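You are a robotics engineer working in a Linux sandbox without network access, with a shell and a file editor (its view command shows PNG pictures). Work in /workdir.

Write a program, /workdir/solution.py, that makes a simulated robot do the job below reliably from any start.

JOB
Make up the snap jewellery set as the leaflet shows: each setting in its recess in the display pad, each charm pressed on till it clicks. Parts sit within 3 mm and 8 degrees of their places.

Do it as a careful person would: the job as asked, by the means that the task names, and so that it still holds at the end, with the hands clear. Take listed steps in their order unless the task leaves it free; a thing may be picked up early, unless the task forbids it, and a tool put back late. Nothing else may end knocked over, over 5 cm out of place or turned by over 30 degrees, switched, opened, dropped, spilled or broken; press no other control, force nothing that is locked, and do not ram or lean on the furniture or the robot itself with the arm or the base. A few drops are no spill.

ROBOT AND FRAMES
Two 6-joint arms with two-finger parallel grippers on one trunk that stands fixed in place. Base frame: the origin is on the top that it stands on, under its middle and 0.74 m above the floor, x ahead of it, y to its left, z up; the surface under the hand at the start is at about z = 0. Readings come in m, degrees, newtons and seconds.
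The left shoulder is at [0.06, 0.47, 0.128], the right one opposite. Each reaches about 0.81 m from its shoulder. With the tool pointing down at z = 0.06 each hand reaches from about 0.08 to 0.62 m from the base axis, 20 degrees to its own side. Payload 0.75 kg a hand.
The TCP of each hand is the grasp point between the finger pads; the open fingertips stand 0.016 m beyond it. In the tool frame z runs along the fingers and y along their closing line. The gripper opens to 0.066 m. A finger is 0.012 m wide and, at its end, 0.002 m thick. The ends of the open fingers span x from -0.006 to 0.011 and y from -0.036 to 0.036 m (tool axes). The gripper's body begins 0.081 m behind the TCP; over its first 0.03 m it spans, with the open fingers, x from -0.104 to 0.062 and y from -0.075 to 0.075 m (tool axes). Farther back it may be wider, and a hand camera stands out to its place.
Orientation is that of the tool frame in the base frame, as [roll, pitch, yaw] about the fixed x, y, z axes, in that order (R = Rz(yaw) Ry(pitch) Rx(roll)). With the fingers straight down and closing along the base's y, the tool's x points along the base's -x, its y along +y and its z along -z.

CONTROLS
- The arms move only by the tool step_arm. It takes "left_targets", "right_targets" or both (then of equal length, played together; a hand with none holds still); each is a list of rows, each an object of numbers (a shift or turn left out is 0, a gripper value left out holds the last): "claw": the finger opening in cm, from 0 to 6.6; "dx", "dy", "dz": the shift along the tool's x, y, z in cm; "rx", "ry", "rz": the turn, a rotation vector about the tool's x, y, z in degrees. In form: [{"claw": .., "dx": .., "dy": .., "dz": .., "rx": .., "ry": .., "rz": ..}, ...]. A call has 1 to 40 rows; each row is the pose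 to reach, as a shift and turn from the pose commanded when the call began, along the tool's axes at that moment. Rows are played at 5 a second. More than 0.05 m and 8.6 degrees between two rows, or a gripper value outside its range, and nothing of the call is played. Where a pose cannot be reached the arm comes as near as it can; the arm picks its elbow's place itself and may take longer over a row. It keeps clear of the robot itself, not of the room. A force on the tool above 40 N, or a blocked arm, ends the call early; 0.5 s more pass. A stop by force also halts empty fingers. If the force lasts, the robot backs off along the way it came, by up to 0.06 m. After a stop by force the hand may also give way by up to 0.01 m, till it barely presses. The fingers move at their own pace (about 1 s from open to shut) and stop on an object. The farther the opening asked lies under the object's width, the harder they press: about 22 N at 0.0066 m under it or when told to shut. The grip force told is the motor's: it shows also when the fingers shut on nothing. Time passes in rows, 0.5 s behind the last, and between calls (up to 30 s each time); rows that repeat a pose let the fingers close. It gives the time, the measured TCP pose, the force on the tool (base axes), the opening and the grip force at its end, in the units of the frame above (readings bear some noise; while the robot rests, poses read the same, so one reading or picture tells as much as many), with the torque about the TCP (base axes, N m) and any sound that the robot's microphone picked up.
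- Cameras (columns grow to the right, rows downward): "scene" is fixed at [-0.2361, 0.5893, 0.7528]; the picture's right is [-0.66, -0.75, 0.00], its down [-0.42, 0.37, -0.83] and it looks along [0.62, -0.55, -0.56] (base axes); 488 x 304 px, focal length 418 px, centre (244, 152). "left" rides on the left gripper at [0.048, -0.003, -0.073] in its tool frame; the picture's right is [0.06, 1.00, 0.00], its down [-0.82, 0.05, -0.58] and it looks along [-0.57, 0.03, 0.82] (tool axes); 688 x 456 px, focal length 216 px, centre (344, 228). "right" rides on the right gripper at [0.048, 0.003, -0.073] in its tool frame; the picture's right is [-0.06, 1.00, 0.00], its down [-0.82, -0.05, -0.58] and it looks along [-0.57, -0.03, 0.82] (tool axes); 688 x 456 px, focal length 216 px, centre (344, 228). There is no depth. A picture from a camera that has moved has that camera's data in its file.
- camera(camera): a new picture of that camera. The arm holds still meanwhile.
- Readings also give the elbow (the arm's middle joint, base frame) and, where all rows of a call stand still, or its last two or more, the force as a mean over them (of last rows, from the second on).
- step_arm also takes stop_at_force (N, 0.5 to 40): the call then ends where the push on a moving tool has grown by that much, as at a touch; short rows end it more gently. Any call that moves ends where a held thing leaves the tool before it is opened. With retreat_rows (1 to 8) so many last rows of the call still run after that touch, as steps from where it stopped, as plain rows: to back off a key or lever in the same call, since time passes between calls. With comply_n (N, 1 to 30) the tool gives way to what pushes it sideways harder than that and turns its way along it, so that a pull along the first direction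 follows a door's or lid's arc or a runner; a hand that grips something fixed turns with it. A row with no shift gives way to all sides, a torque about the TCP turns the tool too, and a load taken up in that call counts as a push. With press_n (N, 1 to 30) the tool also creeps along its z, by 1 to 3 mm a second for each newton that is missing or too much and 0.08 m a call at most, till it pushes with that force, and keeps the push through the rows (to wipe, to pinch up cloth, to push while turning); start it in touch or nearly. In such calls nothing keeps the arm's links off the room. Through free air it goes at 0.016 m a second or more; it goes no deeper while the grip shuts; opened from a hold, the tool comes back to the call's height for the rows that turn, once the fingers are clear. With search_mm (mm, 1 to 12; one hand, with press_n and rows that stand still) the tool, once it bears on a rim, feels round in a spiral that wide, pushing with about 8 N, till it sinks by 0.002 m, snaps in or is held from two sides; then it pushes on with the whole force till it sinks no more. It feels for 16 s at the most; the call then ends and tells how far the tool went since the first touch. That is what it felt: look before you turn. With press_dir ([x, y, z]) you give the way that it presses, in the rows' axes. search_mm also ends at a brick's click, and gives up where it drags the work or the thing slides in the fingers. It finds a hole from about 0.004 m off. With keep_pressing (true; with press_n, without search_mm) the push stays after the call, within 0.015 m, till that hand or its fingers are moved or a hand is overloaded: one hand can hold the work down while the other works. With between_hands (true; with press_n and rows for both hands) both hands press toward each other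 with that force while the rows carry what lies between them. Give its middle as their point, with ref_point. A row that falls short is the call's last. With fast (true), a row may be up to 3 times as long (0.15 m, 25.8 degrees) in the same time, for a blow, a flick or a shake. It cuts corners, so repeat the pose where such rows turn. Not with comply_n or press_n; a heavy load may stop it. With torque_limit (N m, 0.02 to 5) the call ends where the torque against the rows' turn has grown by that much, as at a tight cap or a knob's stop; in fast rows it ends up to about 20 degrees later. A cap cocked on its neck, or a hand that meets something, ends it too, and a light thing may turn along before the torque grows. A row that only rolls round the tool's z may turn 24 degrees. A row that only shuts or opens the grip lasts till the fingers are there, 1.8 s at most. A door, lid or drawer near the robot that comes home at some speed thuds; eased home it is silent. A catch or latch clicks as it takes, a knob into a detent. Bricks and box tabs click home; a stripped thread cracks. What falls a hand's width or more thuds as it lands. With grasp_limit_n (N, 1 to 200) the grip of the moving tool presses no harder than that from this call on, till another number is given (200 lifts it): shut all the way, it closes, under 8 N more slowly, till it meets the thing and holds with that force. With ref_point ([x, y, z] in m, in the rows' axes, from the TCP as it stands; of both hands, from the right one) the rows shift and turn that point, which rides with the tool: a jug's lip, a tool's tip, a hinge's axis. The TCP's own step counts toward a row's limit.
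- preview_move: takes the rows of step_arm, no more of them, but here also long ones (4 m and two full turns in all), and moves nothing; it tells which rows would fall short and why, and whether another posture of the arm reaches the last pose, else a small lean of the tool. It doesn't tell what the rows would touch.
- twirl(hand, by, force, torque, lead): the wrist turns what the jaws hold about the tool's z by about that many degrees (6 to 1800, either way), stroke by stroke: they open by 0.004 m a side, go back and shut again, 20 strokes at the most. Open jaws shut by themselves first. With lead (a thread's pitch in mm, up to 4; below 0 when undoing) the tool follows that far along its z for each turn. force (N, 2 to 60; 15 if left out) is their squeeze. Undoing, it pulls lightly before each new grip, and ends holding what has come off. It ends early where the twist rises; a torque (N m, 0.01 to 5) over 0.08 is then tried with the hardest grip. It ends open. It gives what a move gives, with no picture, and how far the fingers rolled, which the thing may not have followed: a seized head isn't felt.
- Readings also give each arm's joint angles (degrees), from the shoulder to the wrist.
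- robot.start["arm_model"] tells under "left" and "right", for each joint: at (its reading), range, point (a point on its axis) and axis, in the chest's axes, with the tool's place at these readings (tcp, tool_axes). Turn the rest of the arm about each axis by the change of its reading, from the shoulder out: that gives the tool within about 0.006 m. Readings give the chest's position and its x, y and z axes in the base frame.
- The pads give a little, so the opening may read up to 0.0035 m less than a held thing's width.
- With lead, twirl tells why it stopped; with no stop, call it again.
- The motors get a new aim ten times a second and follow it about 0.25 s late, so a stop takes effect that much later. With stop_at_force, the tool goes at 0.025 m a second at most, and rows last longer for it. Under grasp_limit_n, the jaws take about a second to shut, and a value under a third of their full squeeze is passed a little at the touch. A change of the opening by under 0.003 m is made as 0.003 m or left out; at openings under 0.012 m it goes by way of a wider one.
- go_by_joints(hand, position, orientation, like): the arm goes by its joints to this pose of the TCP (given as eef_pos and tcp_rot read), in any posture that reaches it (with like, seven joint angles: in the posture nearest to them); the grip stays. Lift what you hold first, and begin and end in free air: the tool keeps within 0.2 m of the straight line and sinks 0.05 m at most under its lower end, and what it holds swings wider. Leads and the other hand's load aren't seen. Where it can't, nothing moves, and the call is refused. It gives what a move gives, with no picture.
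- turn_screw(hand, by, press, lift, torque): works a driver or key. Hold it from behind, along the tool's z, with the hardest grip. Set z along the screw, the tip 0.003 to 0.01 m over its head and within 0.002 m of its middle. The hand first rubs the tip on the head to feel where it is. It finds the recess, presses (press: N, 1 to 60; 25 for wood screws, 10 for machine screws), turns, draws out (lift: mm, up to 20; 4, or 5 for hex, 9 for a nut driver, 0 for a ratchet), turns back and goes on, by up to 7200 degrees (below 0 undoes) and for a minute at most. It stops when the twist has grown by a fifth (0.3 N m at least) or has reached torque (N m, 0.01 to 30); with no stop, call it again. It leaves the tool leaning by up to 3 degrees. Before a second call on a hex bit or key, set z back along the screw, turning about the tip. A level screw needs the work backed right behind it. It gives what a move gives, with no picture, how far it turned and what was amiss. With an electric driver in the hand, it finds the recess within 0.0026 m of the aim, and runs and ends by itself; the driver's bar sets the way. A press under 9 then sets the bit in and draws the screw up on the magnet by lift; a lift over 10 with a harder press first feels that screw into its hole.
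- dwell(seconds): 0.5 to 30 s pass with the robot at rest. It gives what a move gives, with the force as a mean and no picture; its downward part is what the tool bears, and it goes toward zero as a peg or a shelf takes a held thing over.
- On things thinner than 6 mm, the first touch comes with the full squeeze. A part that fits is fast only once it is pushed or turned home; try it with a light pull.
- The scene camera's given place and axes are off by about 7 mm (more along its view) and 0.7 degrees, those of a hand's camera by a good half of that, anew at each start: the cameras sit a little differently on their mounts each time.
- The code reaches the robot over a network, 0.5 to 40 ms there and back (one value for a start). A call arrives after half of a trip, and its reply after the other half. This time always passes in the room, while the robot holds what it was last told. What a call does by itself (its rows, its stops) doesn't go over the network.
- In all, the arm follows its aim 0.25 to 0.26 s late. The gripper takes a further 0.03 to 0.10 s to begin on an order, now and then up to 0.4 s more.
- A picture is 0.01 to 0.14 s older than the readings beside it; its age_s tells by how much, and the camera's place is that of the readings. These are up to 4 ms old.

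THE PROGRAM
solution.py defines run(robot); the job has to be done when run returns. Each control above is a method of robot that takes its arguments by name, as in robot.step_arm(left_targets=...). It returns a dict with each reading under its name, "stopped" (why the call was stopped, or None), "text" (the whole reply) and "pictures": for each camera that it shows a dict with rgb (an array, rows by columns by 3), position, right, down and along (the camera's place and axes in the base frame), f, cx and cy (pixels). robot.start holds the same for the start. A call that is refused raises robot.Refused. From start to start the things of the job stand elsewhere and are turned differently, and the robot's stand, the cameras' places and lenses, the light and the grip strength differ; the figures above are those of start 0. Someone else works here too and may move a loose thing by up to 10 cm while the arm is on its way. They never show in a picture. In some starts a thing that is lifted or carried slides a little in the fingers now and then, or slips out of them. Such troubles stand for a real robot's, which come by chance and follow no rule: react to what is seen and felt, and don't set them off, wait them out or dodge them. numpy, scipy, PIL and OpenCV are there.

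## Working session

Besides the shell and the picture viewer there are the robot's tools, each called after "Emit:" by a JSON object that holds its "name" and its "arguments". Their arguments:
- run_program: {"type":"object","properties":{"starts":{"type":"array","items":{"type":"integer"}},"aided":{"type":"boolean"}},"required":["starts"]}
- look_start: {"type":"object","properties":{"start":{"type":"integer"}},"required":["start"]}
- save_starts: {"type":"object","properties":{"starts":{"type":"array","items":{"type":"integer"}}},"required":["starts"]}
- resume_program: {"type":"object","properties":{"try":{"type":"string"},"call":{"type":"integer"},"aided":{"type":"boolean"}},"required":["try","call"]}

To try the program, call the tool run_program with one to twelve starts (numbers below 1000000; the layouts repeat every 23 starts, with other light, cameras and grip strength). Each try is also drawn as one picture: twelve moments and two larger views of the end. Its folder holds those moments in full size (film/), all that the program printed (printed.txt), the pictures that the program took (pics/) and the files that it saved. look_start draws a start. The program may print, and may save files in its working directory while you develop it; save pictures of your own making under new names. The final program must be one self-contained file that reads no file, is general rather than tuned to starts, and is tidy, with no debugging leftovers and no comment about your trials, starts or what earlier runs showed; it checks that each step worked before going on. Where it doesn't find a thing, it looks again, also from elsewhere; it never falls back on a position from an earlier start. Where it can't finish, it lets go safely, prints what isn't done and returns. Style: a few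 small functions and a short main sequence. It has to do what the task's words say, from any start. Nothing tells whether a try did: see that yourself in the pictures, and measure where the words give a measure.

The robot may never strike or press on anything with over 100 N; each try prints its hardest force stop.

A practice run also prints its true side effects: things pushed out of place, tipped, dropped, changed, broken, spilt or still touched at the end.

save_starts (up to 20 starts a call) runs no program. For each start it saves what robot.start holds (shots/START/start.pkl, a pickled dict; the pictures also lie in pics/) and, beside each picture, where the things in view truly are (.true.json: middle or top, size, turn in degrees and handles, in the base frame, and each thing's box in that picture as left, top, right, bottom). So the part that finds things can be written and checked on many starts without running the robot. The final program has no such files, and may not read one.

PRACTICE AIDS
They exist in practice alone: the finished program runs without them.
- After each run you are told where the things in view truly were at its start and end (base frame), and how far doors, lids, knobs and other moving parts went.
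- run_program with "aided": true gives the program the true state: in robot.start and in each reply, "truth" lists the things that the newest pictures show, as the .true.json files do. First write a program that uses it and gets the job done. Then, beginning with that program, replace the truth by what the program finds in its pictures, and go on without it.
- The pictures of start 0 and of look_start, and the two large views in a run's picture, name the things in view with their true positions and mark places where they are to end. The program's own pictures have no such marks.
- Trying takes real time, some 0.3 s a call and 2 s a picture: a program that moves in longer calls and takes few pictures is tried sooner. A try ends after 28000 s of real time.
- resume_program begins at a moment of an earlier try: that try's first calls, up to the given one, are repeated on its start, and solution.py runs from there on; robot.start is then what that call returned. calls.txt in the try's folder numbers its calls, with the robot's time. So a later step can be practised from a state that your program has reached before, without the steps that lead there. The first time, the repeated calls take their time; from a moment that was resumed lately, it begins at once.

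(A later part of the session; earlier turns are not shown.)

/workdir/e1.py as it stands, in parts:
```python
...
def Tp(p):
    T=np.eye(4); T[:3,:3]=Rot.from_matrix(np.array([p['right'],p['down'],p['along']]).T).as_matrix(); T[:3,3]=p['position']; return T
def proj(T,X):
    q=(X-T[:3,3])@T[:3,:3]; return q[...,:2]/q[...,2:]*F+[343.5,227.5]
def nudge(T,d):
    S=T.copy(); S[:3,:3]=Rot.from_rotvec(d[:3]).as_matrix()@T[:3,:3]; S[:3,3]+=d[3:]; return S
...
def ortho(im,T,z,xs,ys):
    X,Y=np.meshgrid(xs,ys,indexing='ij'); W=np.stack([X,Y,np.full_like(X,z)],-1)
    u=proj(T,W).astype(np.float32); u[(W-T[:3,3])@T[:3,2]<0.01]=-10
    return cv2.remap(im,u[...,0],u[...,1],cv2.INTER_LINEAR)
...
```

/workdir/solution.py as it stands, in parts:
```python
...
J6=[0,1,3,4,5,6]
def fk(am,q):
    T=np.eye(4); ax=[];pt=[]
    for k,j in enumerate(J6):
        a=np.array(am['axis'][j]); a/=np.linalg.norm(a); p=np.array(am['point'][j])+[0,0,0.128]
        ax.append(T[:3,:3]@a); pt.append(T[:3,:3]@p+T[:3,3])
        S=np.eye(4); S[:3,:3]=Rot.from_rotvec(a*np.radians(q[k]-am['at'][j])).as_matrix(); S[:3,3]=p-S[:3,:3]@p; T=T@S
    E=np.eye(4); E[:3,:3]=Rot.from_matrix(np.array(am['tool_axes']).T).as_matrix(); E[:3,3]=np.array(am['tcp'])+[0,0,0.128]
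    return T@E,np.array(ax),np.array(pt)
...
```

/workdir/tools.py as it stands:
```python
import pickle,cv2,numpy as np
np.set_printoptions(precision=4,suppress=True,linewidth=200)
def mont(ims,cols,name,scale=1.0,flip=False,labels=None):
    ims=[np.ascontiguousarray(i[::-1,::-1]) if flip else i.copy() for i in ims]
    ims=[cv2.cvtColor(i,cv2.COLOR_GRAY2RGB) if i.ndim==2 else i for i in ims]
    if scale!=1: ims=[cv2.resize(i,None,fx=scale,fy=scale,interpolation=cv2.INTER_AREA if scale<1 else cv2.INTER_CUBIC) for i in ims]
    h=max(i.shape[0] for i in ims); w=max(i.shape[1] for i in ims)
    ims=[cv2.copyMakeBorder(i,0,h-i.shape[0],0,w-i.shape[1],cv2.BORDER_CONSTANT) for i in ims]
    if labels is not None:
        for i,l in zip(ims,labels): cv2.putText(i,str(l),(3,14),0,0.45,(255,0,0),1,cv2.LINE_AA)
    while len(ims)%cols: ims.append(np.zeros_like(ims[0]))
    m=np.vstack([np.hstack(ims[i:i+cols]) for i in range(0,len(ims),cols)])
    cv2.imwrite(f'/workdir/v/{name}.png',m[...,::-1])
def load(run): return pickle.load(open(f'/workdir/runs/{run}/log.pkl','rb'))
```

```bash
cd /workdir; cat > f1.py <<'E'
from tools import *
from solution import *
from scipy.optimize import least_squares
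import sys
def qest(am,r):
    q0=np.array(r['right_joint angles'])[J6]; R=Rot.from_euler('xyz',r['right_tcp_rot'],degrees=True).as_matrix()
    def f(q):
        T,ax,pt=fk(am,q)
        return np.r_[(q-q0)/.1,(T[:3,3]-r['right_eef_pos'])/1e-4,(pt[2]-r['right_elbow'])/1e-4,Rot.from_matrix(R@T[:3,:3].T).as_rotvec(degrees=True)/.1]
    return least_squares(f,q0).x
for run in sys.argv[1:]:
    L=load(run); am=L[0][2]['arm_model']['right']; q0=L[1][1]
    for i,(tag,q,r,_) in enumerate(L[1:]):
        if run!=sys.argv[1] and tag=='tri' and i%4: continue
        e=(np.array(r['right_eef_pos'])-fk(am,q)[0][:3,3])*1000
        print(tag[:4],'cmd',' '.join(f'{v:5.1f}' for v in q-q0),'| q-cmd',' '.join(f'{v:5.2f}' for v in qest(am,r)-q),'| e',e.round(1),r['right_contact_force'])
E
python3 f1.py 007_start0; python3 f1.py 007_start7 | grep -v agai | awk 'NR%3==0 || /dith/'
```

```text
go cmd   0.0   0.0   0.0   0.0   0.0   0.0 | q-cmd -0.07  0.37  0.16  0.10  0.20 -0.21 | e [-1.4 -1.4 -3.6] [0.5, 0.7, 0.2]
tri cmd   0.2   0.2  -0.2   0.2   0.2   0.2 | q-cmd -0.28  0.20  0.58 -0.13 -0.26 -0.21 | e [-0.3 -3.5 -4.4] [-1.0, -0.9, -0.6]
tri cmd   0.4   0.4  -0.4   0.4   0.4   0.4 | q-cmd -0.20  0.36  0.50 -0.36 -0.01 -0.31 | e [-0.7 -4.1 -5.1] [-2.0, -1.0, 0.6]
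tri cmd   0.6   0.6  -0.6   0.6   0.6   0.6 | q-cmd -0.36  0.49  0.68 -0.03  0.18 -0.20 | e [-2.  -5.3 -7. ] [-2.6, -2.6, -1.2]
tri cmd   0.8   0.8  -0.8   0.8   0.8   0.8 | q-cmd -0.22  0.39  0.76 -0.23  0.10 -0.13 | e [-2.3 -5.1 -6.5] [-1.3, -1.5, 0.2]
tri cmd   1.0   1.0  -1.0   1.0   1.0   1.0 | q-cmd -0.09  0.21  0.98 -0.53 -0.29 -0.05 | e [-1.9 -4.9 -6.3] [-1.5, -1.7, 0.8]
tri cmd   1.2   1.2  -1.2   1.2   1.2   1.2 | q-cmd -0.19  0.43  0.91 -0.14 -0.13 -0.21 | e [-2.6 -4.8 -7.6] [-1.2, -2.3, 0.2]
tri cmd   1.4   1.4  -1.4   1.4   1.4   1.4 | q-cmd -0.32  0.42  0.90 -0.13 -0.07 -0.37 | e [-2.1 -5.6 -7.4] [-1.8, -2.7, -0.2]
tri cmd   1.6   1.6  -1.6   1.6   1.6   1.6 | q-cmd -0.12  0.20  1.11 -0.49 -0.21 -0.19 | e [-2.6 -5.6 -6.8] [-1.0, -1.7, -0.1]
tri cmd   1.4   1.4  -1.4   1.4   1.4   1.4 | q-cmd  0.09  0.42  0.93 -0.28 -0.06  0.01 | e [-3.9 -3.8 -7.6] [-3.4, -3.4, 0.5]
tri cmd   1.2   1.2  -1.2   1.2   1.2   1.2 | q-cmd  0.29  0.62  0.73 -0.11  0.12  0.22 | e [-5.1 -2.  -8.2] [-1.4, -2.0, -0.5]
tri cmd   1.0   1.0  -1.0   1.0   1.0   1.0 | q-cmd  0.41  0.81  0.55 -0.23  0.15  0.44 | e [-4.9 -1.2 -8.9] [-1.1, 1.6, 0.4]
tri cmd   0.8   0.8  -0.8   0.8   0.8   0.8 | q-cmd  0.25  1.05  0.27  0.23  0.45  0.26 | e [-5.  -0.7 -9.2] [-1.2, -0.4, 0.0]
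tri cmd   0.6   0.6  -0.6   0.6   0.6   0.6 | q-cmd  0.34  1.26  0.43  0.09 -0.12  0.47 | e [ -4.5  -0.  -11.7] [2.5, 1.9, -0.4]
tri cmd   0.4   0.4  -0.4   0.4   0.4   0.4 | q-cmd  0.18  1.44  0.20  0.41  0.16  0.37 | e [ -4.3  -0.  -12. ] [1.3, 1.2, -0.9]
tri cmd   0.2   0.2  -0.2   0.2   0.2   0.2 | q-cmd  0.38  1.64  0.21 -0.06 -0.16  0.35 | e [ -3.7   0.5 -13.5] [2.7, 1.9, -0.4]
tri cmd   0.0   0.0   0.0   0.0   0.0   0.0 | q-cmd  0.34  1.76  0.04  0.06  0.02  0.30 | e [ -3.5   0.7 -13.7] [2.5, 2.7, 0.5]
tri cmd  -0.2  -0.2   0.2  -0.2  -0.2  -0.2 | q-cmd  0.29  1.74  0.08  0.15  0.06  0.40 | e [ -3.7   0.4 -13.7] [2.1, 2.4, -0.1]
tri cmd  -0.4  -0.4   0.4  -0.4  -0.4  -0.4 | q-cmd  0.20  1.82 -0.03  0.34  0.27  0.30 | e [ -3.8   0.2 -13.7] [1.5, 1.7, -0.5]
tri cmd  -0.6  -0.6   0.6  -0.6  -0.6  -0.6 | q-cmd  0.37  1.73  0.14  0.01  0.10  0.30 | e [ -4.1   0.3 -13.8] [2.2, 2.2, 0.4]
tri cmd  -0.8  -0.8   0.8  -0.8  -0.8  -0.8 | q-cmd  0.37  1.82 -0.04  0.19  0.17  0.45 | e [ -4.    1.2 -13.7] [2.5, 1.4, -0.4]
tri cmd  -1.0  -1.0   1.0  -1.0  -1.0  -1.0 | q-cmd  0.23  1.82 -0.00  0.35  0.26  0.29 | e [ -4.    0.4 -14. ] [2.2, 2.3, -0.8]
tri cmd  -1.2  -1.2   1.2  -1.2  -1.2  -1.2 | q-cmd  0.36  1.71  0.00 -0.00  0.31  0.22 | e [ -4.    0.4 -13.1] [2.1, 2.2, -0.2]
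tri cmd  -1.4  -1.4   1.4  -1.4  -1.4  -1.4 | q-cmd  0.34  1.80 -0.08  0.02  0.33  0.30 | e [ -3.6   0.5 -13.4] [2.7, 2.2, 0.5]
tri cmd  -1.6  -1.6   1.6  -1.6  -1.6  -1.6 | q-cmd  0.13  2.00 -0.34  0.53  0.64  0.09 | e [ -3.7   0.7 -13.7] [1.7, 1.8, -1.1]
tri cmd  -1.4  -1.4   1.4  -1.4  -1.4  -1.4 | q-cmd -0.08  1.80 -0.13  0.33  0.38 -0.12 | e [ -2.3  -1.1 -13.1] [2.0, 1.3, -0.9]
tri cmd  -1.2  -1.2   1.2  -1.2  -1.2  -1.2 | q-cmd -0.28  1.60  0.07  0.13  0.18 -0.32 | e [ -1.2  -2.9 -12.6] [1.4, 1.7, -0.4]
tri cmd  -1.0  -1.0   1.0  -1.0  -1.0  -1.0 | q-cmd -0.19  1.39  0.30 -0.34  0.19 -0.33 | e [ -1.3  -4.5 -12.1] [0.0, -0.2, -1.9]
tri cmd  -0.8  -0.8   0.8  -0.8  -0.8  -0.8 | q-cmd -0.30  1.19  0.48 -0.41  0.01 -0.46 | e [ -0.8  -5.3 -11.4] [1.5, 1.2, -0.6]
tri cmd  -0.6  -0.6   0.6  -0.6  -0.6  -0.6 | q-cmd -0.14  0.98  0.66 -0.51 -0.05  0.05 | e [ -1.8  -5.  -10.6] [0.6, -1.1, -0.4]
tri cmd  -0.4  -0.4   0.4  -0.4  -0.4  -0.4 | q-cmd -0.28  0.80  0.89 -0.38 -0.05 -0.19 | e [ -2.2  -6.2 -10.3] [-1.5, -0.7, 0.1]
tri cmd  -0.2  -0.2   0.2  -0.2  -0.2  -0.2 | q-cmd -0.15  0.65  0.87 -0.37  0.03 -0.27 | e [-2.9 -5.5 -9.1] [-1.2, -1.9, -0.6]
tri cmd   0.0   0.0   0.0   0.0   0.0   0.0 | q-cmd -0.32  0.45  1.06 -0.33 -0.15 -0.05 | e [-2.4 -6.5 -8.4] [-1.7, -1.3, -0.5]
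tri cmd   0.2   0.2  -0.2   0.2   0.2   0.2 | q-cmd -0.21  0.47  0.86 -0.49  0.04 -0.00 | e [-2.2 -5.9 -7.6] [-2.5, -2.0, -0.7]
tri cmd   0.4   0.4  -0.4   0.4   0.4   0.4 | q-cmd -0.30  0.38  1.08 -0.14 -0.38 -0.06 | e [-2.1 -5.4 -8.1] [-0.8, -2.0, 0.6]
tri cmd   0.6   0.6  -0.6   0.6   0.6   0.6 | q-cmd -0.32  0.49  0.86 -0.09 -0.23 -0.12 | e [-1.8 -4.9 -7.9] [-2.0, -1.1, -0.3]
tri cmd   0.8   0.8  -0.8   0.8   0.8   0.8 | q-cmd -0.22  0.49  0.86 -0.27 -0.11 -0.12 | e [-2.2 -5.1 -7.8] [-2.1, -2.5, -0.3]
tri cmd   1.0   1.0  -1.0   1.0   1.0   1.0 | q-cmd -0.25  0.42  0.94 -0.14 -0.09 -0.15 | e [-2.5 -5.3 -7.7] [-2.9, -2.5, 0.1]
tri cmd   1.2   1.2  -1.2   1.2   1.2   1.2 | q-cmd -0.39  0.52  0.76 -0.08 -0.03 -0.47 | e [-1.5 -5.5 -7.5] [-2.0, -1.3, 0.4]
tri cmd   1.4   1.4  -1.4   1.4   1.4   1.4 | q-cmd -0.26  0.45  0.93 -0.21 -0.22 -0.37 | e [-2.  -5.2 -7.8] [-1.6, -3.2, -0.2]
tri cmd   1.6   1.6  -1.6   1.6   1.6   1.6 | q-cmd -0.32  0.44  0.92 -0.01 -0.07 -0.33 | e [-2.4 -5.4 -7.7] [-2.7, -2.3, -0.9]
dwel cmd   1.6   1.6  -1.6   1.6   1.6   1.6 | q-cmd -0.31  0.45  0.86  0.03 -0.07 -0.28 | e [-2.3 -5.  -7.5] [-1.5, -1.7, -0.5]
dwel cmd   1.6   1.6  -1.6   1.6   1.6   1.6 | q-cmd -0.28  0.45  0.82  0.04 -0.06 -0.32 | e [-2.3 -4.7 -7.3] [-0.8, -2.0, -0.4]
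dwel cmd   1.6   1.6  -1.6   1.6   1.6   1.6 | q-cmd -0.27  0.46  0.80  0.06 -0.09 -0.32 | e [-2.2 -4.4 -7.3] [-1.5, -1.5, 0.3]
rand cmd   0.3  -0.5  -0.9  -1.0   0.6   0.8 | q-cmd  0.20  1.67  0.21  0.38  0.21  0.07 | e [ -4.5  -0.1 -13.9] [2.7, 2.2, -0.4]
agai cmd   0.3  -0.5  -0.9  -1.0   0.6   0.8 | q-cmd  0.20  1.42  0.55  0.07  0.02  0.08 | e [ -4.6  -1.5 -13.6] [2.5, 3.1, -0.5]
rand cmd   0.2   0.5   0.1   0.9   0.6  -1.0 | q-cmd  0.26  0.50  0.23 -0.35 -0.12  0.42 | e [-1.6 -0.3 -4.9] [-0.2, 1.4, 1.5]
agai cmd   0.2   0.5   0.1   0.9   0.6  -1.0 | q-cmd  0.25  0.50  0.41 -0.27 -0.22  0.45 | e [-2.2 -0.6 -5.7] [1.5, 0.5, 0.5]
rand cmd   0.7  -0.9   0.5  -0.6   0.7   0.1 | q-cmd -0.28  1.62  0.39  0.23 -0.35 -0.14 | e [ -1.2  -2.7 -14.2] [2.7, 0.8, 0.2]
agai cmd   0.7  -0.9   0.5  -0.6   0.7   0.1 | q-cmd -0.26  1.62  0.39  0.19 -0.32 -0.12 | e [ -1.3  -2.7 -14.1] [2.1, 2.1, -0.6]
rand cmd  -0.4  -0.2  -0.9  -0.8   0.3   0.3 | q-cmd  0.39  0.85  0.66  0.18  0.23 -0.14 | e [-6.4 -0.5 -9.7] [-3.0, -2.2, -0.4]
agai cmd  -0.4  -0.2  -0.9  -0.8   0.3   0.3 | q-cmd  0.35  0.85  0.57  0.13  0.23 -0.10 | e [-5.7 -0.6 -9.4] [-2.6, -2.6, 0.2]
rand cmd   0.2  -0.2   1.0   1.0   0.4   0.3 | q-cmd -0.28  0.93 -0.03 -0.16 -0.09 -0.04 | e [ 1.3 -2.4 -7. ] [1.7, 0.2, -0.1]
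agai cmd   0.2  -0.2   1.0   1.0   0.4   0.3 | q-cmd -0.27  0.93  0.01 -0.08 -0.10 -0.01 | e [ 0.9 -2.3 -7.2] [1.0, 0.7, 0.7]
rand cmd   0.4  -0.2  -0.7   0.4   0.1  -0.4 | q-cmd -0.39  0.93  1.29  0.07 -0.41  0.32 | e [ -3.3  -6.3 -13.4] [0.6, 0.2, 0.2]
agai cmd   0.4  -0.2  -0.7   0.4   0.1  -0.4 | q-cmd -0.34  0.92  1.14  0.09 -0.20  0.29 | e [ -3.6  -5.9 -12.6] [-1.3, -1.4, -1.8]
rand cmd  -0.0   0.8   0.9  -0.3   0.1  -0.4 | q-cmd  0.20  0.35  0.23 -0.12 -0.14  0.36 | e [-1.6  0.  -3.7] [0.6, 1.3, 0.0]
agai cmd  -0.0   0.8   0.9  -0.3   0.1  -0.4 | q-cmd  0.19  0.36  0.28 -0.11 -0.16  0.35 | e [-1.7 -0.2 -4. ] [-0.3, 0.7, 0.4]
rand cmd   0.2  -0.3  -0.2   0.8  -0.5   0.2 | q-cmd -0.12  1.57  1.12 -0.01  0.09 -0.27 | e [ -5.8  -6.  -17.3] [-0.9, -0.5, -1.3]
agai cmd   0.2  -0.3  -0.2   0.8  -0.5   0.2 | q-cmd -0.11  1.57  0.99  0.00  0.05 -0.27 | e [ -5.2  -5.4 -16.8] [-0.6, -0.2, -0.5]
rand cmd  -0.8   0.7   0.6  -0.5   0.8  -0.9 | q-cmd  0.14  0.51  0.52  0.13 -0.38  0.10 | e [-2.7 -0.2 -6.4] [0.8, 0.5, -0.3]
agai cmd  -0.8   0.7   0.6  -0.5   0.8  -0.9 | q-cmd  0.13  0.51  0.61  0.11 -0.36  0.09 | e [-3.  -0.7 -6.8] [1.4, 0.4, 0.2]
rand cmd  -0.3  -0.7  -0.1   0.6  -0.5  -0.9 | q-cmd -0.35  1.85  0.82 -0.35  0.36  0.10 | e [ -3.7  -7.9 -18. ] [-0.3, -0.1, -2.5]
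agai cmd  -0.3  -0.7  -0.1   0.6  -0.5  -0.9 | q-cmd -0.27  1.74  0.88 -0.46  0.20  0.16 | e [ -3.5  -7.5 -17.6] [0.8, -0.6, -1.6]
dith cmd  -0.2  -0.6  -0.8   0.2  -0.4   0.3 | q-cmd  0.19  0.78  0.57 -0.24 -0.02  0.12 | e [-3.3 -1.9 -8.9] [0.1, 0.4, 0.5]
dith cmd  -0.6   0.9  -0.3  -0.8   0.3   0.9 | q-cmd  0.21  0.84  0.97 -0.06 -0.39  0.06 | e [ -4.9  -2.1 -11. ] [-0.6, -1.0, -0.3]
dith cmd  -0.1   0.9  -0.0  -0.1   0.2   1.0 | q-cmd -0.04  1.16  0.31 -0.08 -0.02 -0.09 | e [ -2.1  -2.5 -10.2] [1.3, 0.7, 0.1]
dith cmd   0.9  -0.1   0.5  -0.0   0.1   0.6 | q-cmd -0.01  0.94  0.84 -0.23 -0.22  0.11 | e [ -3.2  -4.  -11.1] [-1.7, -1.7, -0.7]
dith cmd  -0.2   0.5   0.4   0.9  -0.8   0.5 | q-cmd  0.01  0.98  0.58  0.11 -0.11  0.00 | e [ -3.5  -2.2 -10.2] [-0.8, -0.4, 0.4]
dith cmd   0.9   0.9  -1.0   0.7   1.0   0.9 | q-cmd -0.04  0.81  0.94 -0.02 -0.42  0.04 | e [ -3.3  -3.2 -10.8] [0.1, -0.5, -0.2]
dith cmd  -0.7   0.9   0.8   0.6  -0.0  -0.5 | q-cmd -0.06  0.95  0.43 -0.01  0.51 -0.10 | e [-4.  -3.7 -9.1] [-2.3, -1.7, -0.3]
dith cmd   0.6   0.8  -0.5   0.1  -0.1   0.9 | q-cmd  0.03  1.00  0.57 -0.04  0.08 -0.11 | e [ -3.7  -2.9 -10.4] [-1.1, -0.6, -0.2]
tri cmd   0.4   0.4  -0.4   0.4   0.4   0.4 | q-cmd -0.24  0.39  1.00 -0.19 -0.10  0.08 | e [-2.8 -5.5 -7.7] [-3.0, -2.8, -1.0]
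tri cmd   1.0   1.0  -1.0   1.0   1.0   1.0 | q-cmd -0.32  0.13  1.29 -0.28 -0.46 -0.16 | e [-2.1 -6.3 -7.2] [-1.1, -1.3, -0.4]
tri cmd   1.6   1.6  -1.6   1.6   1.6   1.6 | q-cmd -0.31  0.42  0.96 -0.28 -0.19 -0.28 | e [-1.7 -6.  -7.7] [-2.0, -1.9, 0.4]
tri cmd   1.0   1.0  -1.0   1.0   1.0   1.0 | q-cmd  0.29  1.02  0.33  0.24  0.38  0.34 | e [-5.2 -0.6 -9.3] [0.1, -0.2, -0.3]
tri cmd   0.4   0.4  -0.4   0.4   0.4   0.4 | q-cmd  0.38  1.63  0.01 -0.15  0.15  0.33 | e [ -3.4   0.2 -12.5] [2.0, 2.3, -1.3]
tri cmd  -0.2  -0.2   0.2  -0.2  -0.2  -0.2 | q-cmd  0.24  1.46  0.39  0.27 -0.20  0.20 | e [ -4.1   0.1 -13.1] [2.8, 2.9, 0.0]
tri cmd  -0.8  -0.8   0.8  -0.8  -0.8  -0.8 | q-cmd  0.28  1.88 -0.05  0.19  0.41  0.16 | e [ -4.2   0.2 -14.1] [3.0, 2.8, -0.9]
tri cmd  -1.4  -1.4   1.4  -1.4  -1.4  -1.4 | q-cmd  0.25  1.81  0.01  0.30  0.23  0.25 | e [ -3.8   0.5 -13.9] [2.1, 2.2, -0.5]
tri cmd  -1.2  -1.2   1.2  -1.2  -1.2  -1.2 | q-cmd -0.12  1.53  0.28  0.09  0.21 -0.24 | e [ -2.8  -2.9 -13. ] [0.6, 1.1, 0.1]
tri cmd  -0.6  -0.6   0.6  -0.6  -0.6  -0.6 | q-cmd -0.27  0.80  1.05 -0.06 -0.15 -0.06 | e [ -3.4  -5.6 -11.1] [-0.5, -1.3, -0.3]
tri cmd   0.0   0.0   0.0   0.0   0.0   0.0 | q-cmd -0.38  0.29  1.05  0.10 -0.10 -0.36 | e [-2.9 -5.6 -7.2] [-1.8, -2.1, 0.4]
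tri cmd   0.6   0.6  -0.6   0.6   0.6   0.6 | q-cmd -0.42  0.20  1.17  0.12 -0.25 -0.46 | e [-2.7 -5.9 -7.1] [-2.7, -3.0, 0.4]
tri cmd   1.2   1.2  -1.2   1.2   1.2   1.2 | q-cmd -0.42  0.23  1.16  0.12 -0.38 -0.43 | e [-2.2 -5.6 -7.3] [-3.0, -1.9, 0.1]
dwel cmd   1.6   1.6  -1.6   1.6   1.6   1.6 | q-cmd -0.22  0.43  0.74  0.01 -0.03 -0.18 | e [-2.3 -4.2 -6.8] [-1.1, -1.2, 0.2]
rand cmd   0.3  -0.5  -0.9  -1.0   0.6   0.8 | q-cmd  0.19  1.76  0.21  0.11 -0.06  0.07 | e [ -3.2  -0.3 -14.6] [2.6, 2.1, -0.8]
rand cmd  -0.4  -0.2  -0.9  -0.8   0.3   0.3 | q-cmd  0.32  0.87  0.89  0.10  0.25 -0.16 | e [ -6.9  -2.  -11. ] [-1.1, -0.8, 0.1]
rand cmd  -0.0   0.8   0.9  -0.3   0.1  -0.4 | q-cmd  0.09  0.52 -0.08  0.00  0.12  0.33 | e [-0.9  0.1 -3.5] [-0.7, -0.5, 1.0]
rand cmd  -0.3  -0.7  -0.1   0.6  -0.5  -0.9 | q-cmd -0.22  1.73  0.70 -0.33  0.07  0.26 | e [ -2.9  -6.  -16.7] [1.9, 1.1, -0.9]
dith cmd  -0.2  -0.6  -0.8   0.2  -0.4   0.3 | q-cmd  0.02  0.94  0.68 -0.06 -0.31 -0.01 | e [ -2.7  -2.3 -10.6] [1.0, 1.3, -0.8]
dith cmd  -0.6   0.9  -0.3  -0.8   0.3   0.9 | q-cmd  0.15  1.13  0.42 -0.04  0.10 -0.08 | e [ -3.8  -1.8 -10.5] [-0.3, -0.1, -0.1]
dith cmd  -0.1   0.9  -0.0  -0.1   0.2   1.0 | q-cmd  0.01  1.17  0.49  0.02  0.43  0.01 | e [ -4.6  -3.6 -11. ] [-1.1, 0.2, 0.0]
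dith cmd   0.9  -0.1   0.5  -0.0   0.1   0.6 | q-cmd -0.01  1.06  0.65  0.01 -0.20 -0.24 | e [ -3.1  -2.8 -11.1] [1.4, 0.7, -0.1]
dith cmd  -0.2   0.5   0.4   0.9  -0.8   0.5 | q-cmd  0.03  1.01  0.65  0.19 -0.20 -0.10 | e [ -3.8  -1.9 -10.8] [0.5, 0.5, -0.2]
dith cmd   0.9   0.9  -1.0   0.7   1.0   0.9 | q-cmd  0.17  1.24  0.46 -0.28  0.19  0.19 | e [ -3.8  -2.8 -11.6] [0.1, -0.8, -0.1]
dith cmd  -0.7   0.9   0.8   0.6  -0.0  -0.5 | q-cmd  0.12  0.90  0.76 -0.04  0.13  0.14 | e [ -5.1  -3.  -10.3] [-1.3, -2.0, -1.7]
dith cmd   0.6   0.8  -0.5   0.1  -0.1   0.9 | q-cmd  0.11  1.02  0.75  0.29  0.02 -0.04 | e [ -5.4  -2.1 -11.3] [-0.4, -0.5, -0.1]
```

```bash
cd /workdir; cat > e4.py <<'E'
from e3 import *
def calib(run):
    L=load(run); am=L[0][2]['arm_model']['right']; L=L[1:]
    def pred(x,i):
        q=np.array(L[i][2]['right_joint angles'])[J6]; E,ax,pt=fk(am,q); S=np.eye(4)
        for a,p,d in zip(ax,pt,x[:6]):
            U=np.eye(4); U[:3,:3]=Rot.from_rotvec(a*d).as_matrix(); U[:3,3]=p-U[:3,:3]@p; S=S@U
        return nudge(np.eye(4),x[12:18])@S@Tp(L[i][3]['pictures']['right'])@nudge(np.eye(4),x[6:12])
    Pd=np.eye(4); Pd[:3,3]=[.375,-.188,.018]
    if run.endswith('t4'): Pd[:3,3]=[.27,-.2,.018]
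    def resid(x):
        R=[]
        for r,i,T in V:
            if r!=run: continue
            A=pred(x,i); B=Pd@T; R.append(np.r_[(B[:3,3]-A[:3,3])*1000,np.degrees(Rot.from_matrix(B[:3,:3]@A[:3,:3].T).as_rotvec())])
        return np.array(R)
    s=least_squares(lambda x:np.r_[(resid(x)*[1,1,1,4,4,4]).ravel(),x[:6]*20,x[6:9]*100,x[9:12]*100,x[12:]*30],np.zeros(18))
    print(run,resid(s.x).std(0).round(2),np.degrees(s.x[:9]).round(2),(s.x[9:12]*1000).round(1),np.degrees(s.x[12:15]).round(2),(s.x[15:]*1000).round(1))
    return [pred(s.x,i) for i in range(len(L))],[l[3]['pictures']['right']['rgb'] for l in L]
if __name__=='__main__':
    C={r:calib(r) for r in ('005_start0','005_start7','005_start17')}
    pickle.dump(C,open('e4.pkl','wb'))
    T,I=C['005_start0']
    def o(i,x,y,z,hx=.05,hy=.065): return ortho(I[i],T[i],z,np.arange(x+hx,x-hx,-.00025),np.arange(y+hy,y-hy,-.00025))
    ims=[o(i,.308,-.022,.007) for i in (11,28,29,10)]+[o(i,.382,.059,.007) for i in (29,31,32,30)]+[o(i,.479,.023,.007) for i in (32,30,31)]+[o(29,.237,.069,.007)]
    mont(ims,4,'a',0.95)
E
python3 e4.py
```

```text
005_start0 [0.25 0.22 0.12 0.04 0.05 0.03] [-0.09 -0.75 -0.22  0.64 -0.07 -2.71  0.31 -0.16 -0.24] [ 0.4 -1.8 11.4] [ 0.06  0.73 -0.09] [-1.8 -0.8  1.4]
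005_start7 [0.28 0.36 0.21 0.06 0.06 0.03] [ 0.64  0.22 -0.77 -2.88  0.07  0.6  -0.15 -0.13 -0.07] [ 1.2  3.1 -9.3] [-0.18  0.04  0.15] [-5.1  1.6 -1.5]
005_start17 [0.3  0.24 0.22 0.05 0.04 0.04] [-0.31 -0.33  0.48  0.58  1.61  1.87  0.06  0.02  0.1 ] [0.2 0.8 2.6] [-0.05  0.16  0.03] [ 6.5 -1.3  1.5]
```

View /workdir/v/a.png

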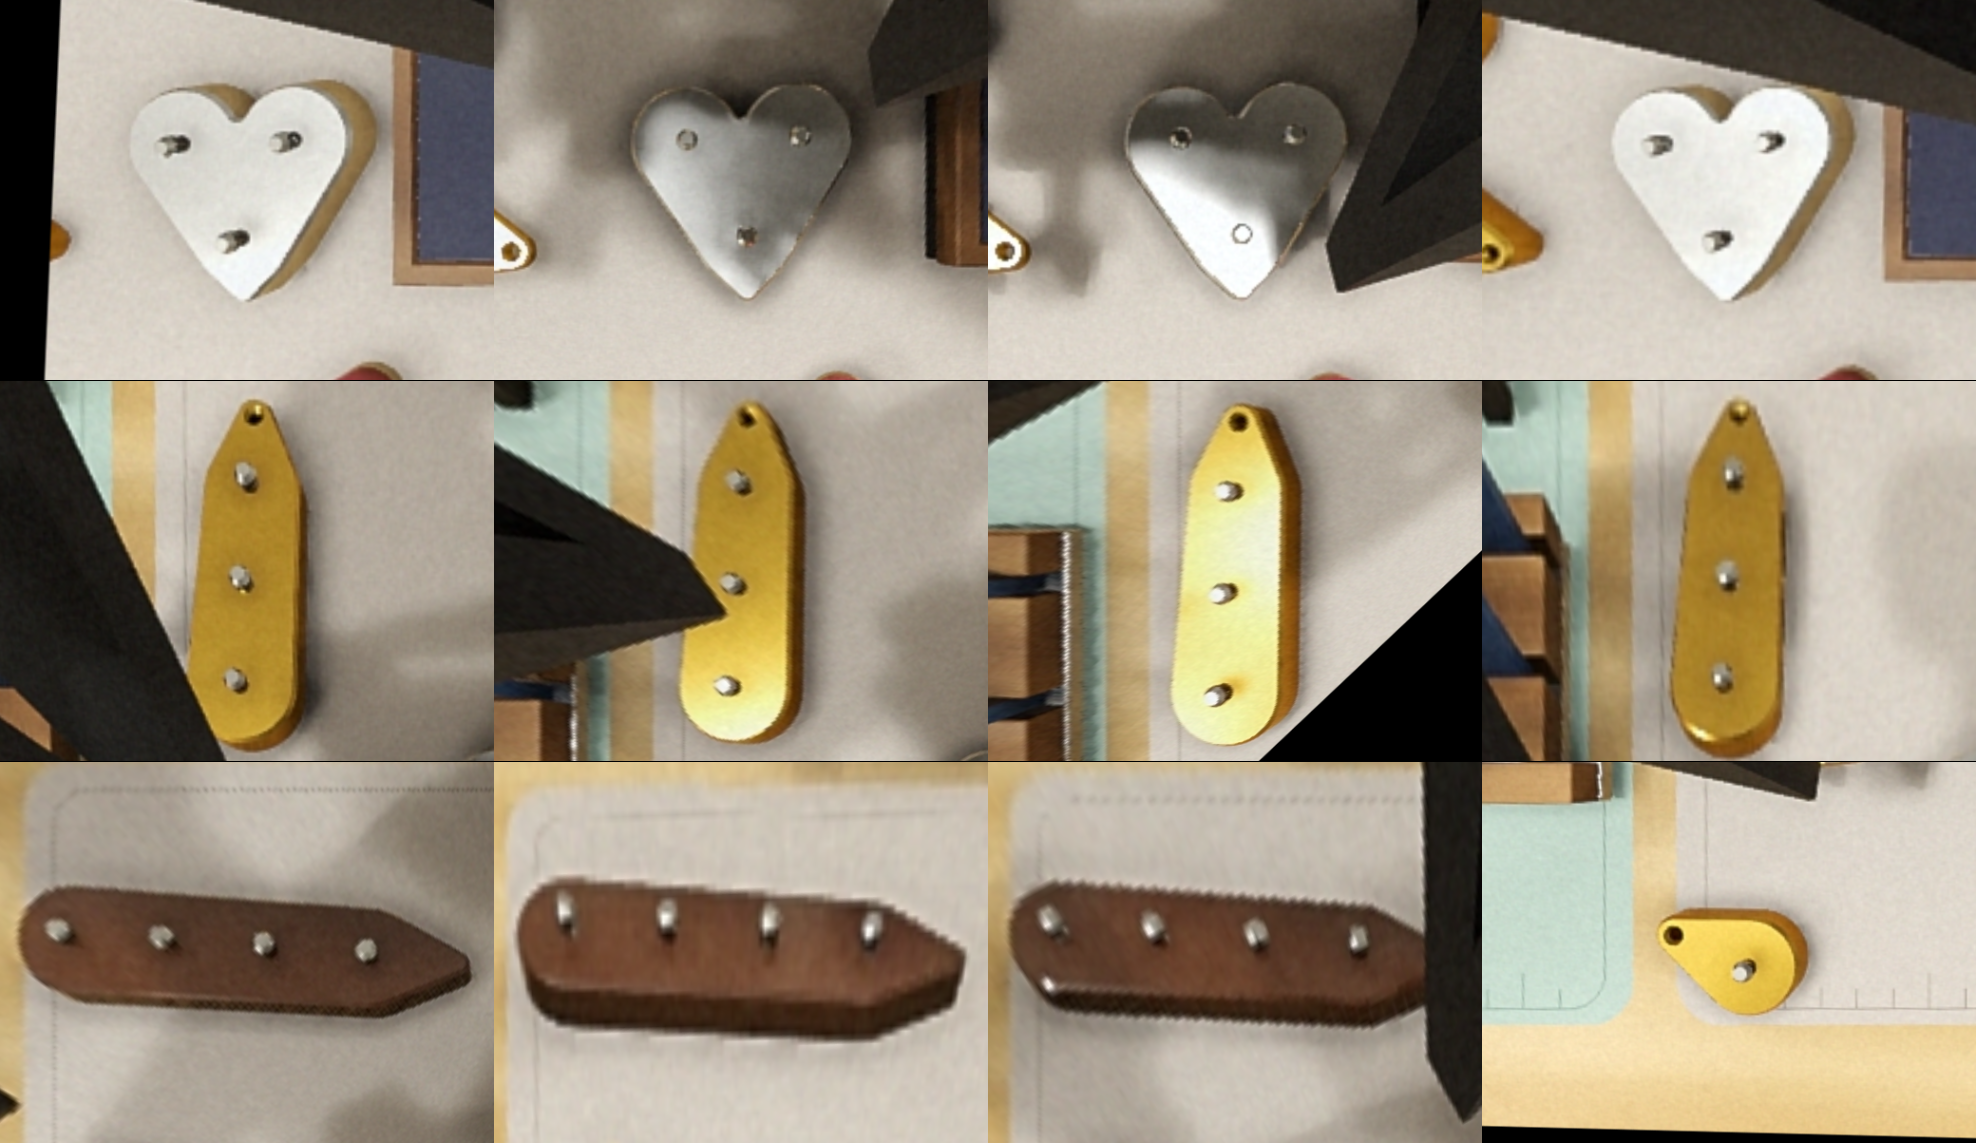

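```bash
cd /workdir; cat > e5.py <<'E'
from e3 import *
MN={'005_start0':([0.31,-0.16,-0.24],[0.4,-1.8,11.4]),'005_start7':([-0.15,-0.13,-0.07],[1.2,3.1,-9.3]),'005_start17':([0.06,0.02,0.1],[0.2,0.8,2.6])}
views=[]
for run,(r,t) in MN.items():
    L=load(run)[1:]; Ms=[]
    for l in L[7:]:
        E=np.eye(4); E[:3,:3]=Rot.from_euler('xyz',l[2]['right_tcp_rot'],degrees=True).as_matrix(); E[:3,3]=l[2]['right_eef_pos']
        Ms.append(np.linalg.inv(E)@Tp(l[3]['pictures']['right']))
    M=np.mean(Ms,0); M[:3,:3]=Rot.from_matrix(M[:3,:3]).as_matrix(); print(M[:3,3],M[:3,0],M[:3,2],np.std(Ms,0)[:3,3])
    M=M@nudge(np.eye(4),np.r_[np.radians(r),np.array(t)/1000])
    for l in L[:7]: views.append((M,l[2]['right_grip_width'],l[3]['pictures']['right']['rgb'])); 
print([v[1] for v in views[:7]])
pickle.dump(views,open('fing.pkl','wb'))
V3=np.array([[.006,0,.016],[-.006,0,.016],[.006,.002,.016],[-.006,.002,.016]])
ims=[]
for k in (0,4,5,7,11,12,14,18,19):
    M,w,im=views[k]; s=6; c=cv2.resize(im[160:240,250:440],None,fx=3.5,fy=3.5,interpolation=cv2.INTER_CUBIC); c=(255*(c/255.)**.6).astype(np.uint8)
    for sg in (-1,1):
        for u in proj(M,(V3+[0,w/2,0])*[1,sg,1]): cv2.circle(c,tuple(np.round((u+.5-[250,160])*3.5-.5).astype(int)),2,(255,0,0),-1)
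    ims.append(c)
mont(ims,3,'a')
E
python3 e5.py
```

```text
[ 0.048   0.0029 -0.0726] [-0.061   0.9981 -0.0009] [-0.5732 -0.0343  0.8187] [0.0002 0.0002 0.0002]
[ 0.0474  0.0032 -0.0726] [-0.0605  0.9982  0.0001] [-0.5738 -0.0349  0.8182] [0.0003 0.0003 0.0002]
[ 0.0477  0.0032 -0.0726] [-0.0594  0.9982 -0.001 ] [-0.575  -0.0334  0.8175] [0.0002 0.0002 0.0001]
[0.066, 0.05, 0.0352, 0.026, 0.018, 0.0, 0.0656]
```

View /workdir/v/a.png

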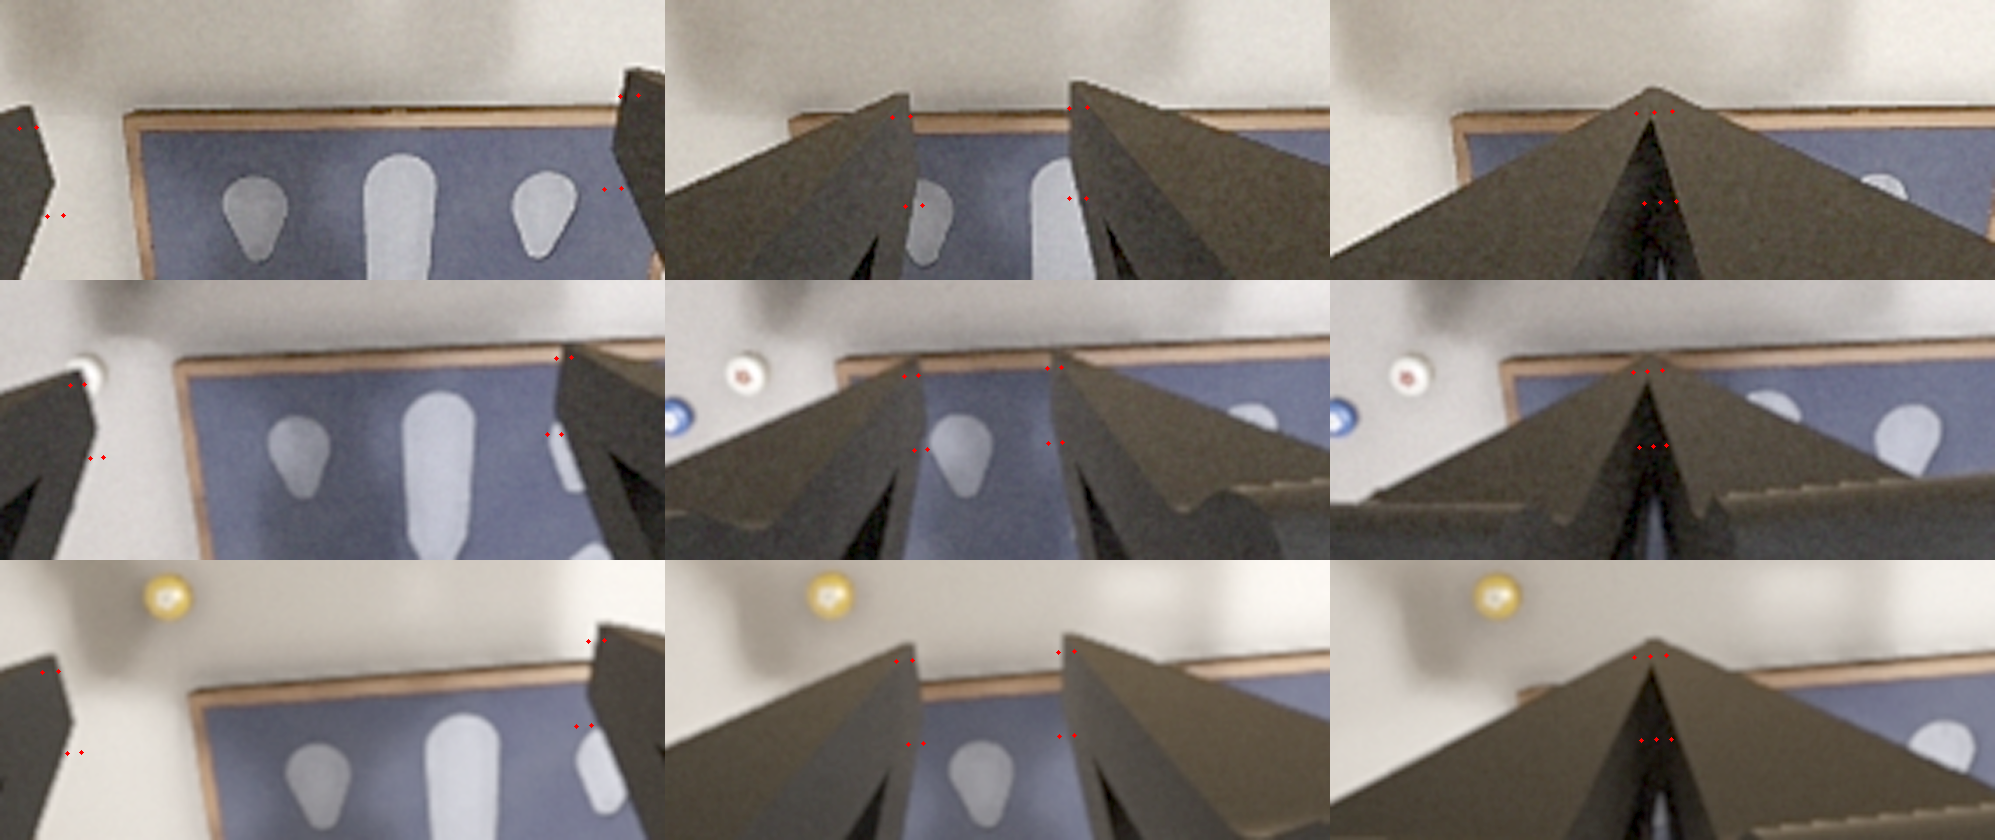

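```bash
cd /workdir; cat > e6.py <<'E'
from e3 import *
views=pickle.load(open('fing.pkl','rb'))
O={0:((0,0),[(32,106),(54,184),(627,69),(612,148)]),4:((665,0),[(908,94),(916,176),(1071,81),(1069,162)]),7:((0,280),[(85,370),(97,431),(565,343),(555,407)]),14:((0,560),[(56,656),(73,721),(599,624),(588,692)]),18:((665,560),[(914,644),(920,714),(1064,634),(1063,703)])}
def res(x):
    r=[]
    for k,(off,us) in O.items():
        M,w,im=views[k]
        for j,u in enumerate(us):
            X=(x.reshape(2,3)[j%2]+[0,w/2,0])*[1,(-1,1)[j//2],1]
            r+=list(proj(M,X)-((np.array(u)-off+.5)/3.5-.5+[250,160]))
    return np.array(r)
s=least_squares(res,[.006,0,.016,-.002,0,.016]); print(s.x*1000,s.fun.round(1))
xs=np.arange(-.03,.04,.001); ys=np.arange(-.004,.07,.001); zs=np.arange(-.08,.02,.001)
G=np.stack(np.meshgrid(xs,ys,zs,indexing='ij'),-1); free=np.zeros(G.shape[:3],int); seen=free.copy()
for M,w,im in views:
    g=cv2.erode(im.mean(2).astype(np.float32),np.ones((2,2)))>115
    for sg in (-1,1):
        X=(G+[0,w/2,0])*[1,sg,1]; u=np.round(proj(M,X)).astype(int); ok=(u[...,0]>=0)&(u[...,0]<688)&(u[...,1]>=0)&(u[...,1]<456)&((X-M[:3,3])@M[:3,2]>0.003)
        seen+=ok; free[ok]+=g[u[ok][:,1],u[ok][:,0]]
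occ=(free<=0)&(seen>3)
for z in (.015,.012,.008,.004,0,-.01,-.02,-.03,-.04,-.05,-.06):
    k=np.argmin(abs(zs-z)); i,j=np.nonzero(occ[:,:,k]); 
    print(z,'x',xs[i.min()].round(3),xs[i.max()].round(3),'y',ys[j.min()].round(3),ys[j.max()].round(3))
mont([cv2.resize((occ[:,:,np.argmin(abs(zs-z))]*255).astype(np.uint8),None,fx=3,fy=3,interpolation=0) for z in (.012,.004,-.004,-.012,-.02,-.03,-.04,-.05)]+[views[k][2][::2,::2] for k in (7,10,11,12)],4,'a')
E
python3 e6.py
```

```text
[ 8.0735  0.3924 16.9778 -1.4431  0.2957 16.3127] [-0.5  0.2 -0.7 -0.6 -0.9  1.7 -0.1  1.7 -1.   0.4 -0.3 -1.2  0.2  1.6  0.7  0.6 -1.7 -0.6 -0.6 -0.4 -1.7 -0.6 -0.9 -0.4 -1.  -0.9 -0.5  0.2 -2.2 -0.7 -1.8  0.5 -1.8 -0.7 -0.8 -0.6 -1.1 -0.3 -0.7
  0.3]
0.015 x -0.03 0.008 y 0.0 0.07
0.012 x -0.03 0.009 y 0.0 0.07
0.008 x -0.03 0.011 y -0.003 0.07
0.004 x -0.03 0.012 y -0.004 0.07
0 x -0.03 0.013 y -0.004 0.07
-0.01 x -0.03 0.017 y -0.004 0.066
-0.02 x -0.03 0.021 y -0.004 0.058
-0.03 x -0.03 0.024 y -0.003 0.052
-0.04 x -0.03 0.027 y -0.004 0.043
-0.05 x -0.03 0.03 y -0.004 0.07
-0.06 x -0.03 0.035 y -0.004 0.07
```

View /workdir/v/a.png

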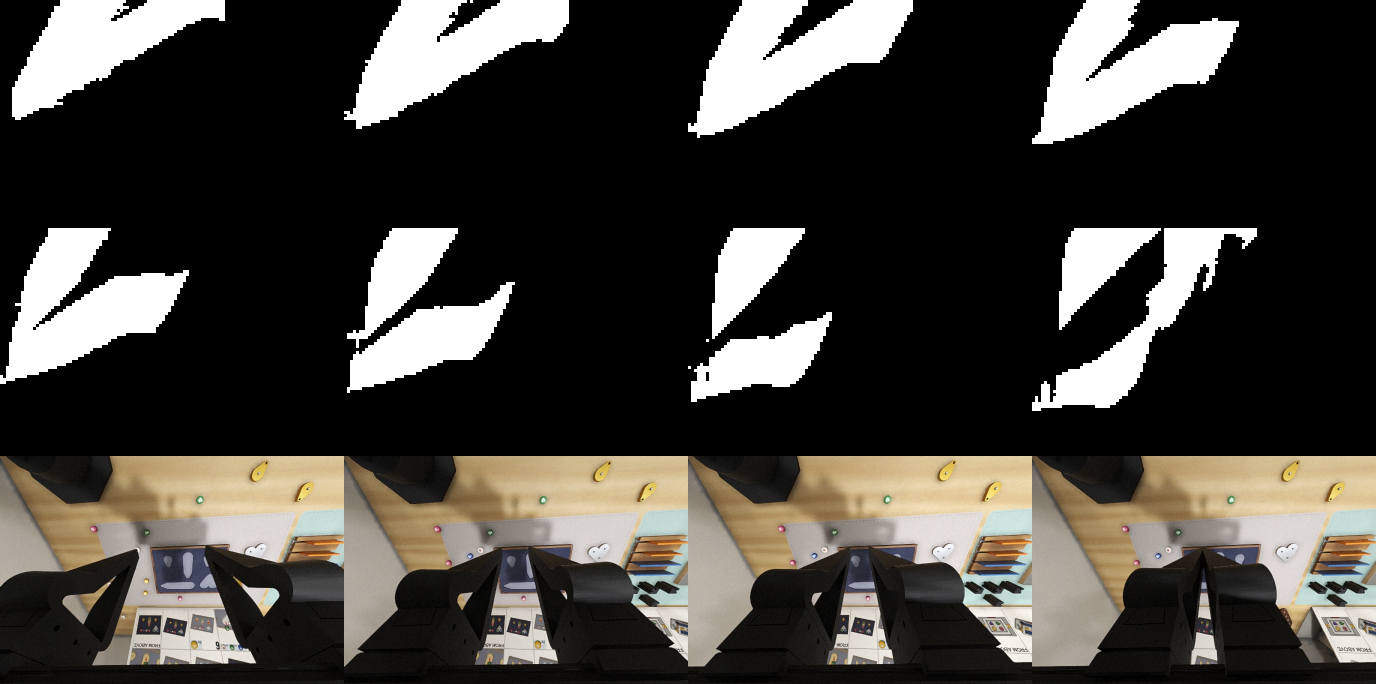

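```bash
cd /workdir; cat > e7.py <<'E'
from e3 import *
C=pickle.load(open('e4.pkl','rb'))
T,I=C['005_start7']
xs=np.arange(.85,-.2,-.001); ys=np.arange(.35,-.8,-.001); ims=[]
for i in (26,14,24,15):
    o=ortho(I[i],T[i],0,xs,ys)
    for x in np.arange(-.1,.81,.1):
        r=int((.85-x)*1000); o[r,::4]=(255,0,0); cv2.putText(o,f'{x:.1f}',(0,r),0,.6,(255,0,0),2)
    for y in np.arange(-.7,.31,.1):
        c=int((.35-y)*1000); o[::4,c]=(255,0,0); cv2.putText(o,f'{y:.1f}',(c,20),0,.6,(255,0,0),2)
    ims.append(o)
mont(ims,2,'a',0.8)
E
python3 e7.py
python3 - <<'E'
import pickle,glob,json
seen={}
for f in glob.glob('/workdir/runs/00[457]_start[07]/log.pkl'):
    for l in pickle.load(open(f,'rb')):
        for r in l:
            if isinstance(r,dict) and 'truth' in r:
                t=r['truth']; t=t['things'] if isinstance(t,dict) else t
                for x in t:
                    if 'charm' not in x['name']: seen[(x['name'],tuple(x['centre']))]=(x['size'],x['yaw'],x['tilt'],x['foot_top_z'],{k:v for k,v in x.items() if k not in('name','centre','size','yaw','tilt','foot_top_z','box')})
for k,v in sorted(seen.items()): print(k,v)
E
```

```text
('corner post', (0.438, 0.129, 0.022)) ([0.02, 0.02, 0.044], 0.0, 0, [0.0, 0.044], {})
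('corner post', (0.438, 0.184, 0.022)) ([0.02, 0.02, 0.044], 0.0, 0, [0.0, 0.044], {})
('corner post', (0.438, 0.239, 0.022)) ([0.02, 0.02, 0.044], -90.0, 0, [0.0, 0.044], {})
('corner post', (0.493, 0.212, 0.022)) ([0.02, 0.02, 0.044], -180.0, 0, [0.0, 0.044], {})
('display pad', (0.375, -0.188, 0.009)) ([0.232, 0.172, 0.018], -90.0, 0, [0.0, 0.019], {})
('drop earring', (0.129, -0.031, 0.006)) ([0.026, 0.039, 0.012], 55.0, 0, [0.0, 0.012], {})
('drop earring', (0.175, 0.08, 0.006)) ([0.026, 0.039, 0.012], -112.0, 0, [0.0, 0.012], {})
('drop earring', (0.237, 0.069, 0.006)) ([0.026, 0.039, 0.012], -23.0, 0, [0.0, 0.012], {})
('drop earring', (0.296, 0.052, 0.006)) ([0.026, 0.039, 0.012], 165.0, 0, [0.0, 0.012], {})
('hair slide', (0.479, 0.023, 0.006)) ([0.118, 0.028, 0.012], -94.0, 0, [0.0, 0.012], {})
('hair slide', (0.604, 0.088, 0.006)) ([0.118, 0.028, 0.012], 31.0, 0, [0.0, 0.012], {})
('heart brooch', (0.308, -0.022, 0.006)) ([0.058, 0.056, 0.012], -88.0, 0, [0.0, 0.012], {})
('heart brooch', (0.324, 0.012, 0.006)) ([0.058, 0.056, 0.012], 105.0, 0, [0.0, 0.012], {})
('heart master', (0.254, 0.262, 0.006)) ([0.025, 0.023, 0.012], -105.0, 0, [0.0, 0.012], {})
('hexagon master', (0.252, 0.386, 0.006)) ([0.027, 0.023, 0.012], -70.0, 0, [0.0, 0.012], {})
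('jewellery set leaflet', (0.639, -0.188, 0.133)) ([0.42, 0.193, 0.265], -90.0, 0, [0.0, 0.265], {})
('jewellery set leaflet', (0.642, -0.198, 0.133)) ([0.42, 0.193, 0.265], -89.0, 0, [0.0, 0.265], {})
('long pendant', (0.382, 0.059, 0.006)) ([0.029, 0.089, 0.012], -93.0, 0, [0.0, 0.012], {})
('long pendant', (0.437, -0.015, 0.006)) ([0.029, 0.089, 0.012], -64.0, 0, [0.0, 0.012], {})
('long wall', (0.35, 0.159, 0.024)) ([0.103, 0.004, 0.036], -90.0, 0, [0.006, 0.042], {})
('long wall', (0.38, 0.159, 0.024)) ([0.103, 0.004, 0.036], -90.0, 0, [0.006, 0.042], {})
('mould box leaflet', (0.639, 0.374, 0.133)) ([0.42, 0.193, 0.265], -90.0, 0, [0.0, 0.265], {})
('moulding base plate', (0.375, 0.374, 0.033)) ([0.192, 0.124, 0.066], -90.0, 0, [0.0, 0.066], {})
('short wall', (0.29, 0.159, 0.024)) ([0.075, 0.004, 0.036], -90.0, 0, [0.006, 0.042], {})
('short wall', (0.32, 0.159, 0.024)) ([0.075, 0.004, 0.036], -90.0, 0, [0.006, 0.042], {})
('teardrop master', (0.255, 0.324, 0.006)) ([0.021, 0.029, 0.012], -30.0, 0, [0.0, 0.012], {})
('wall rack', (0.335, 0.159, 0.008)) ([0.112, 0.116, 0.015], -90.0, 0, [0.0, 0.015], {})
```

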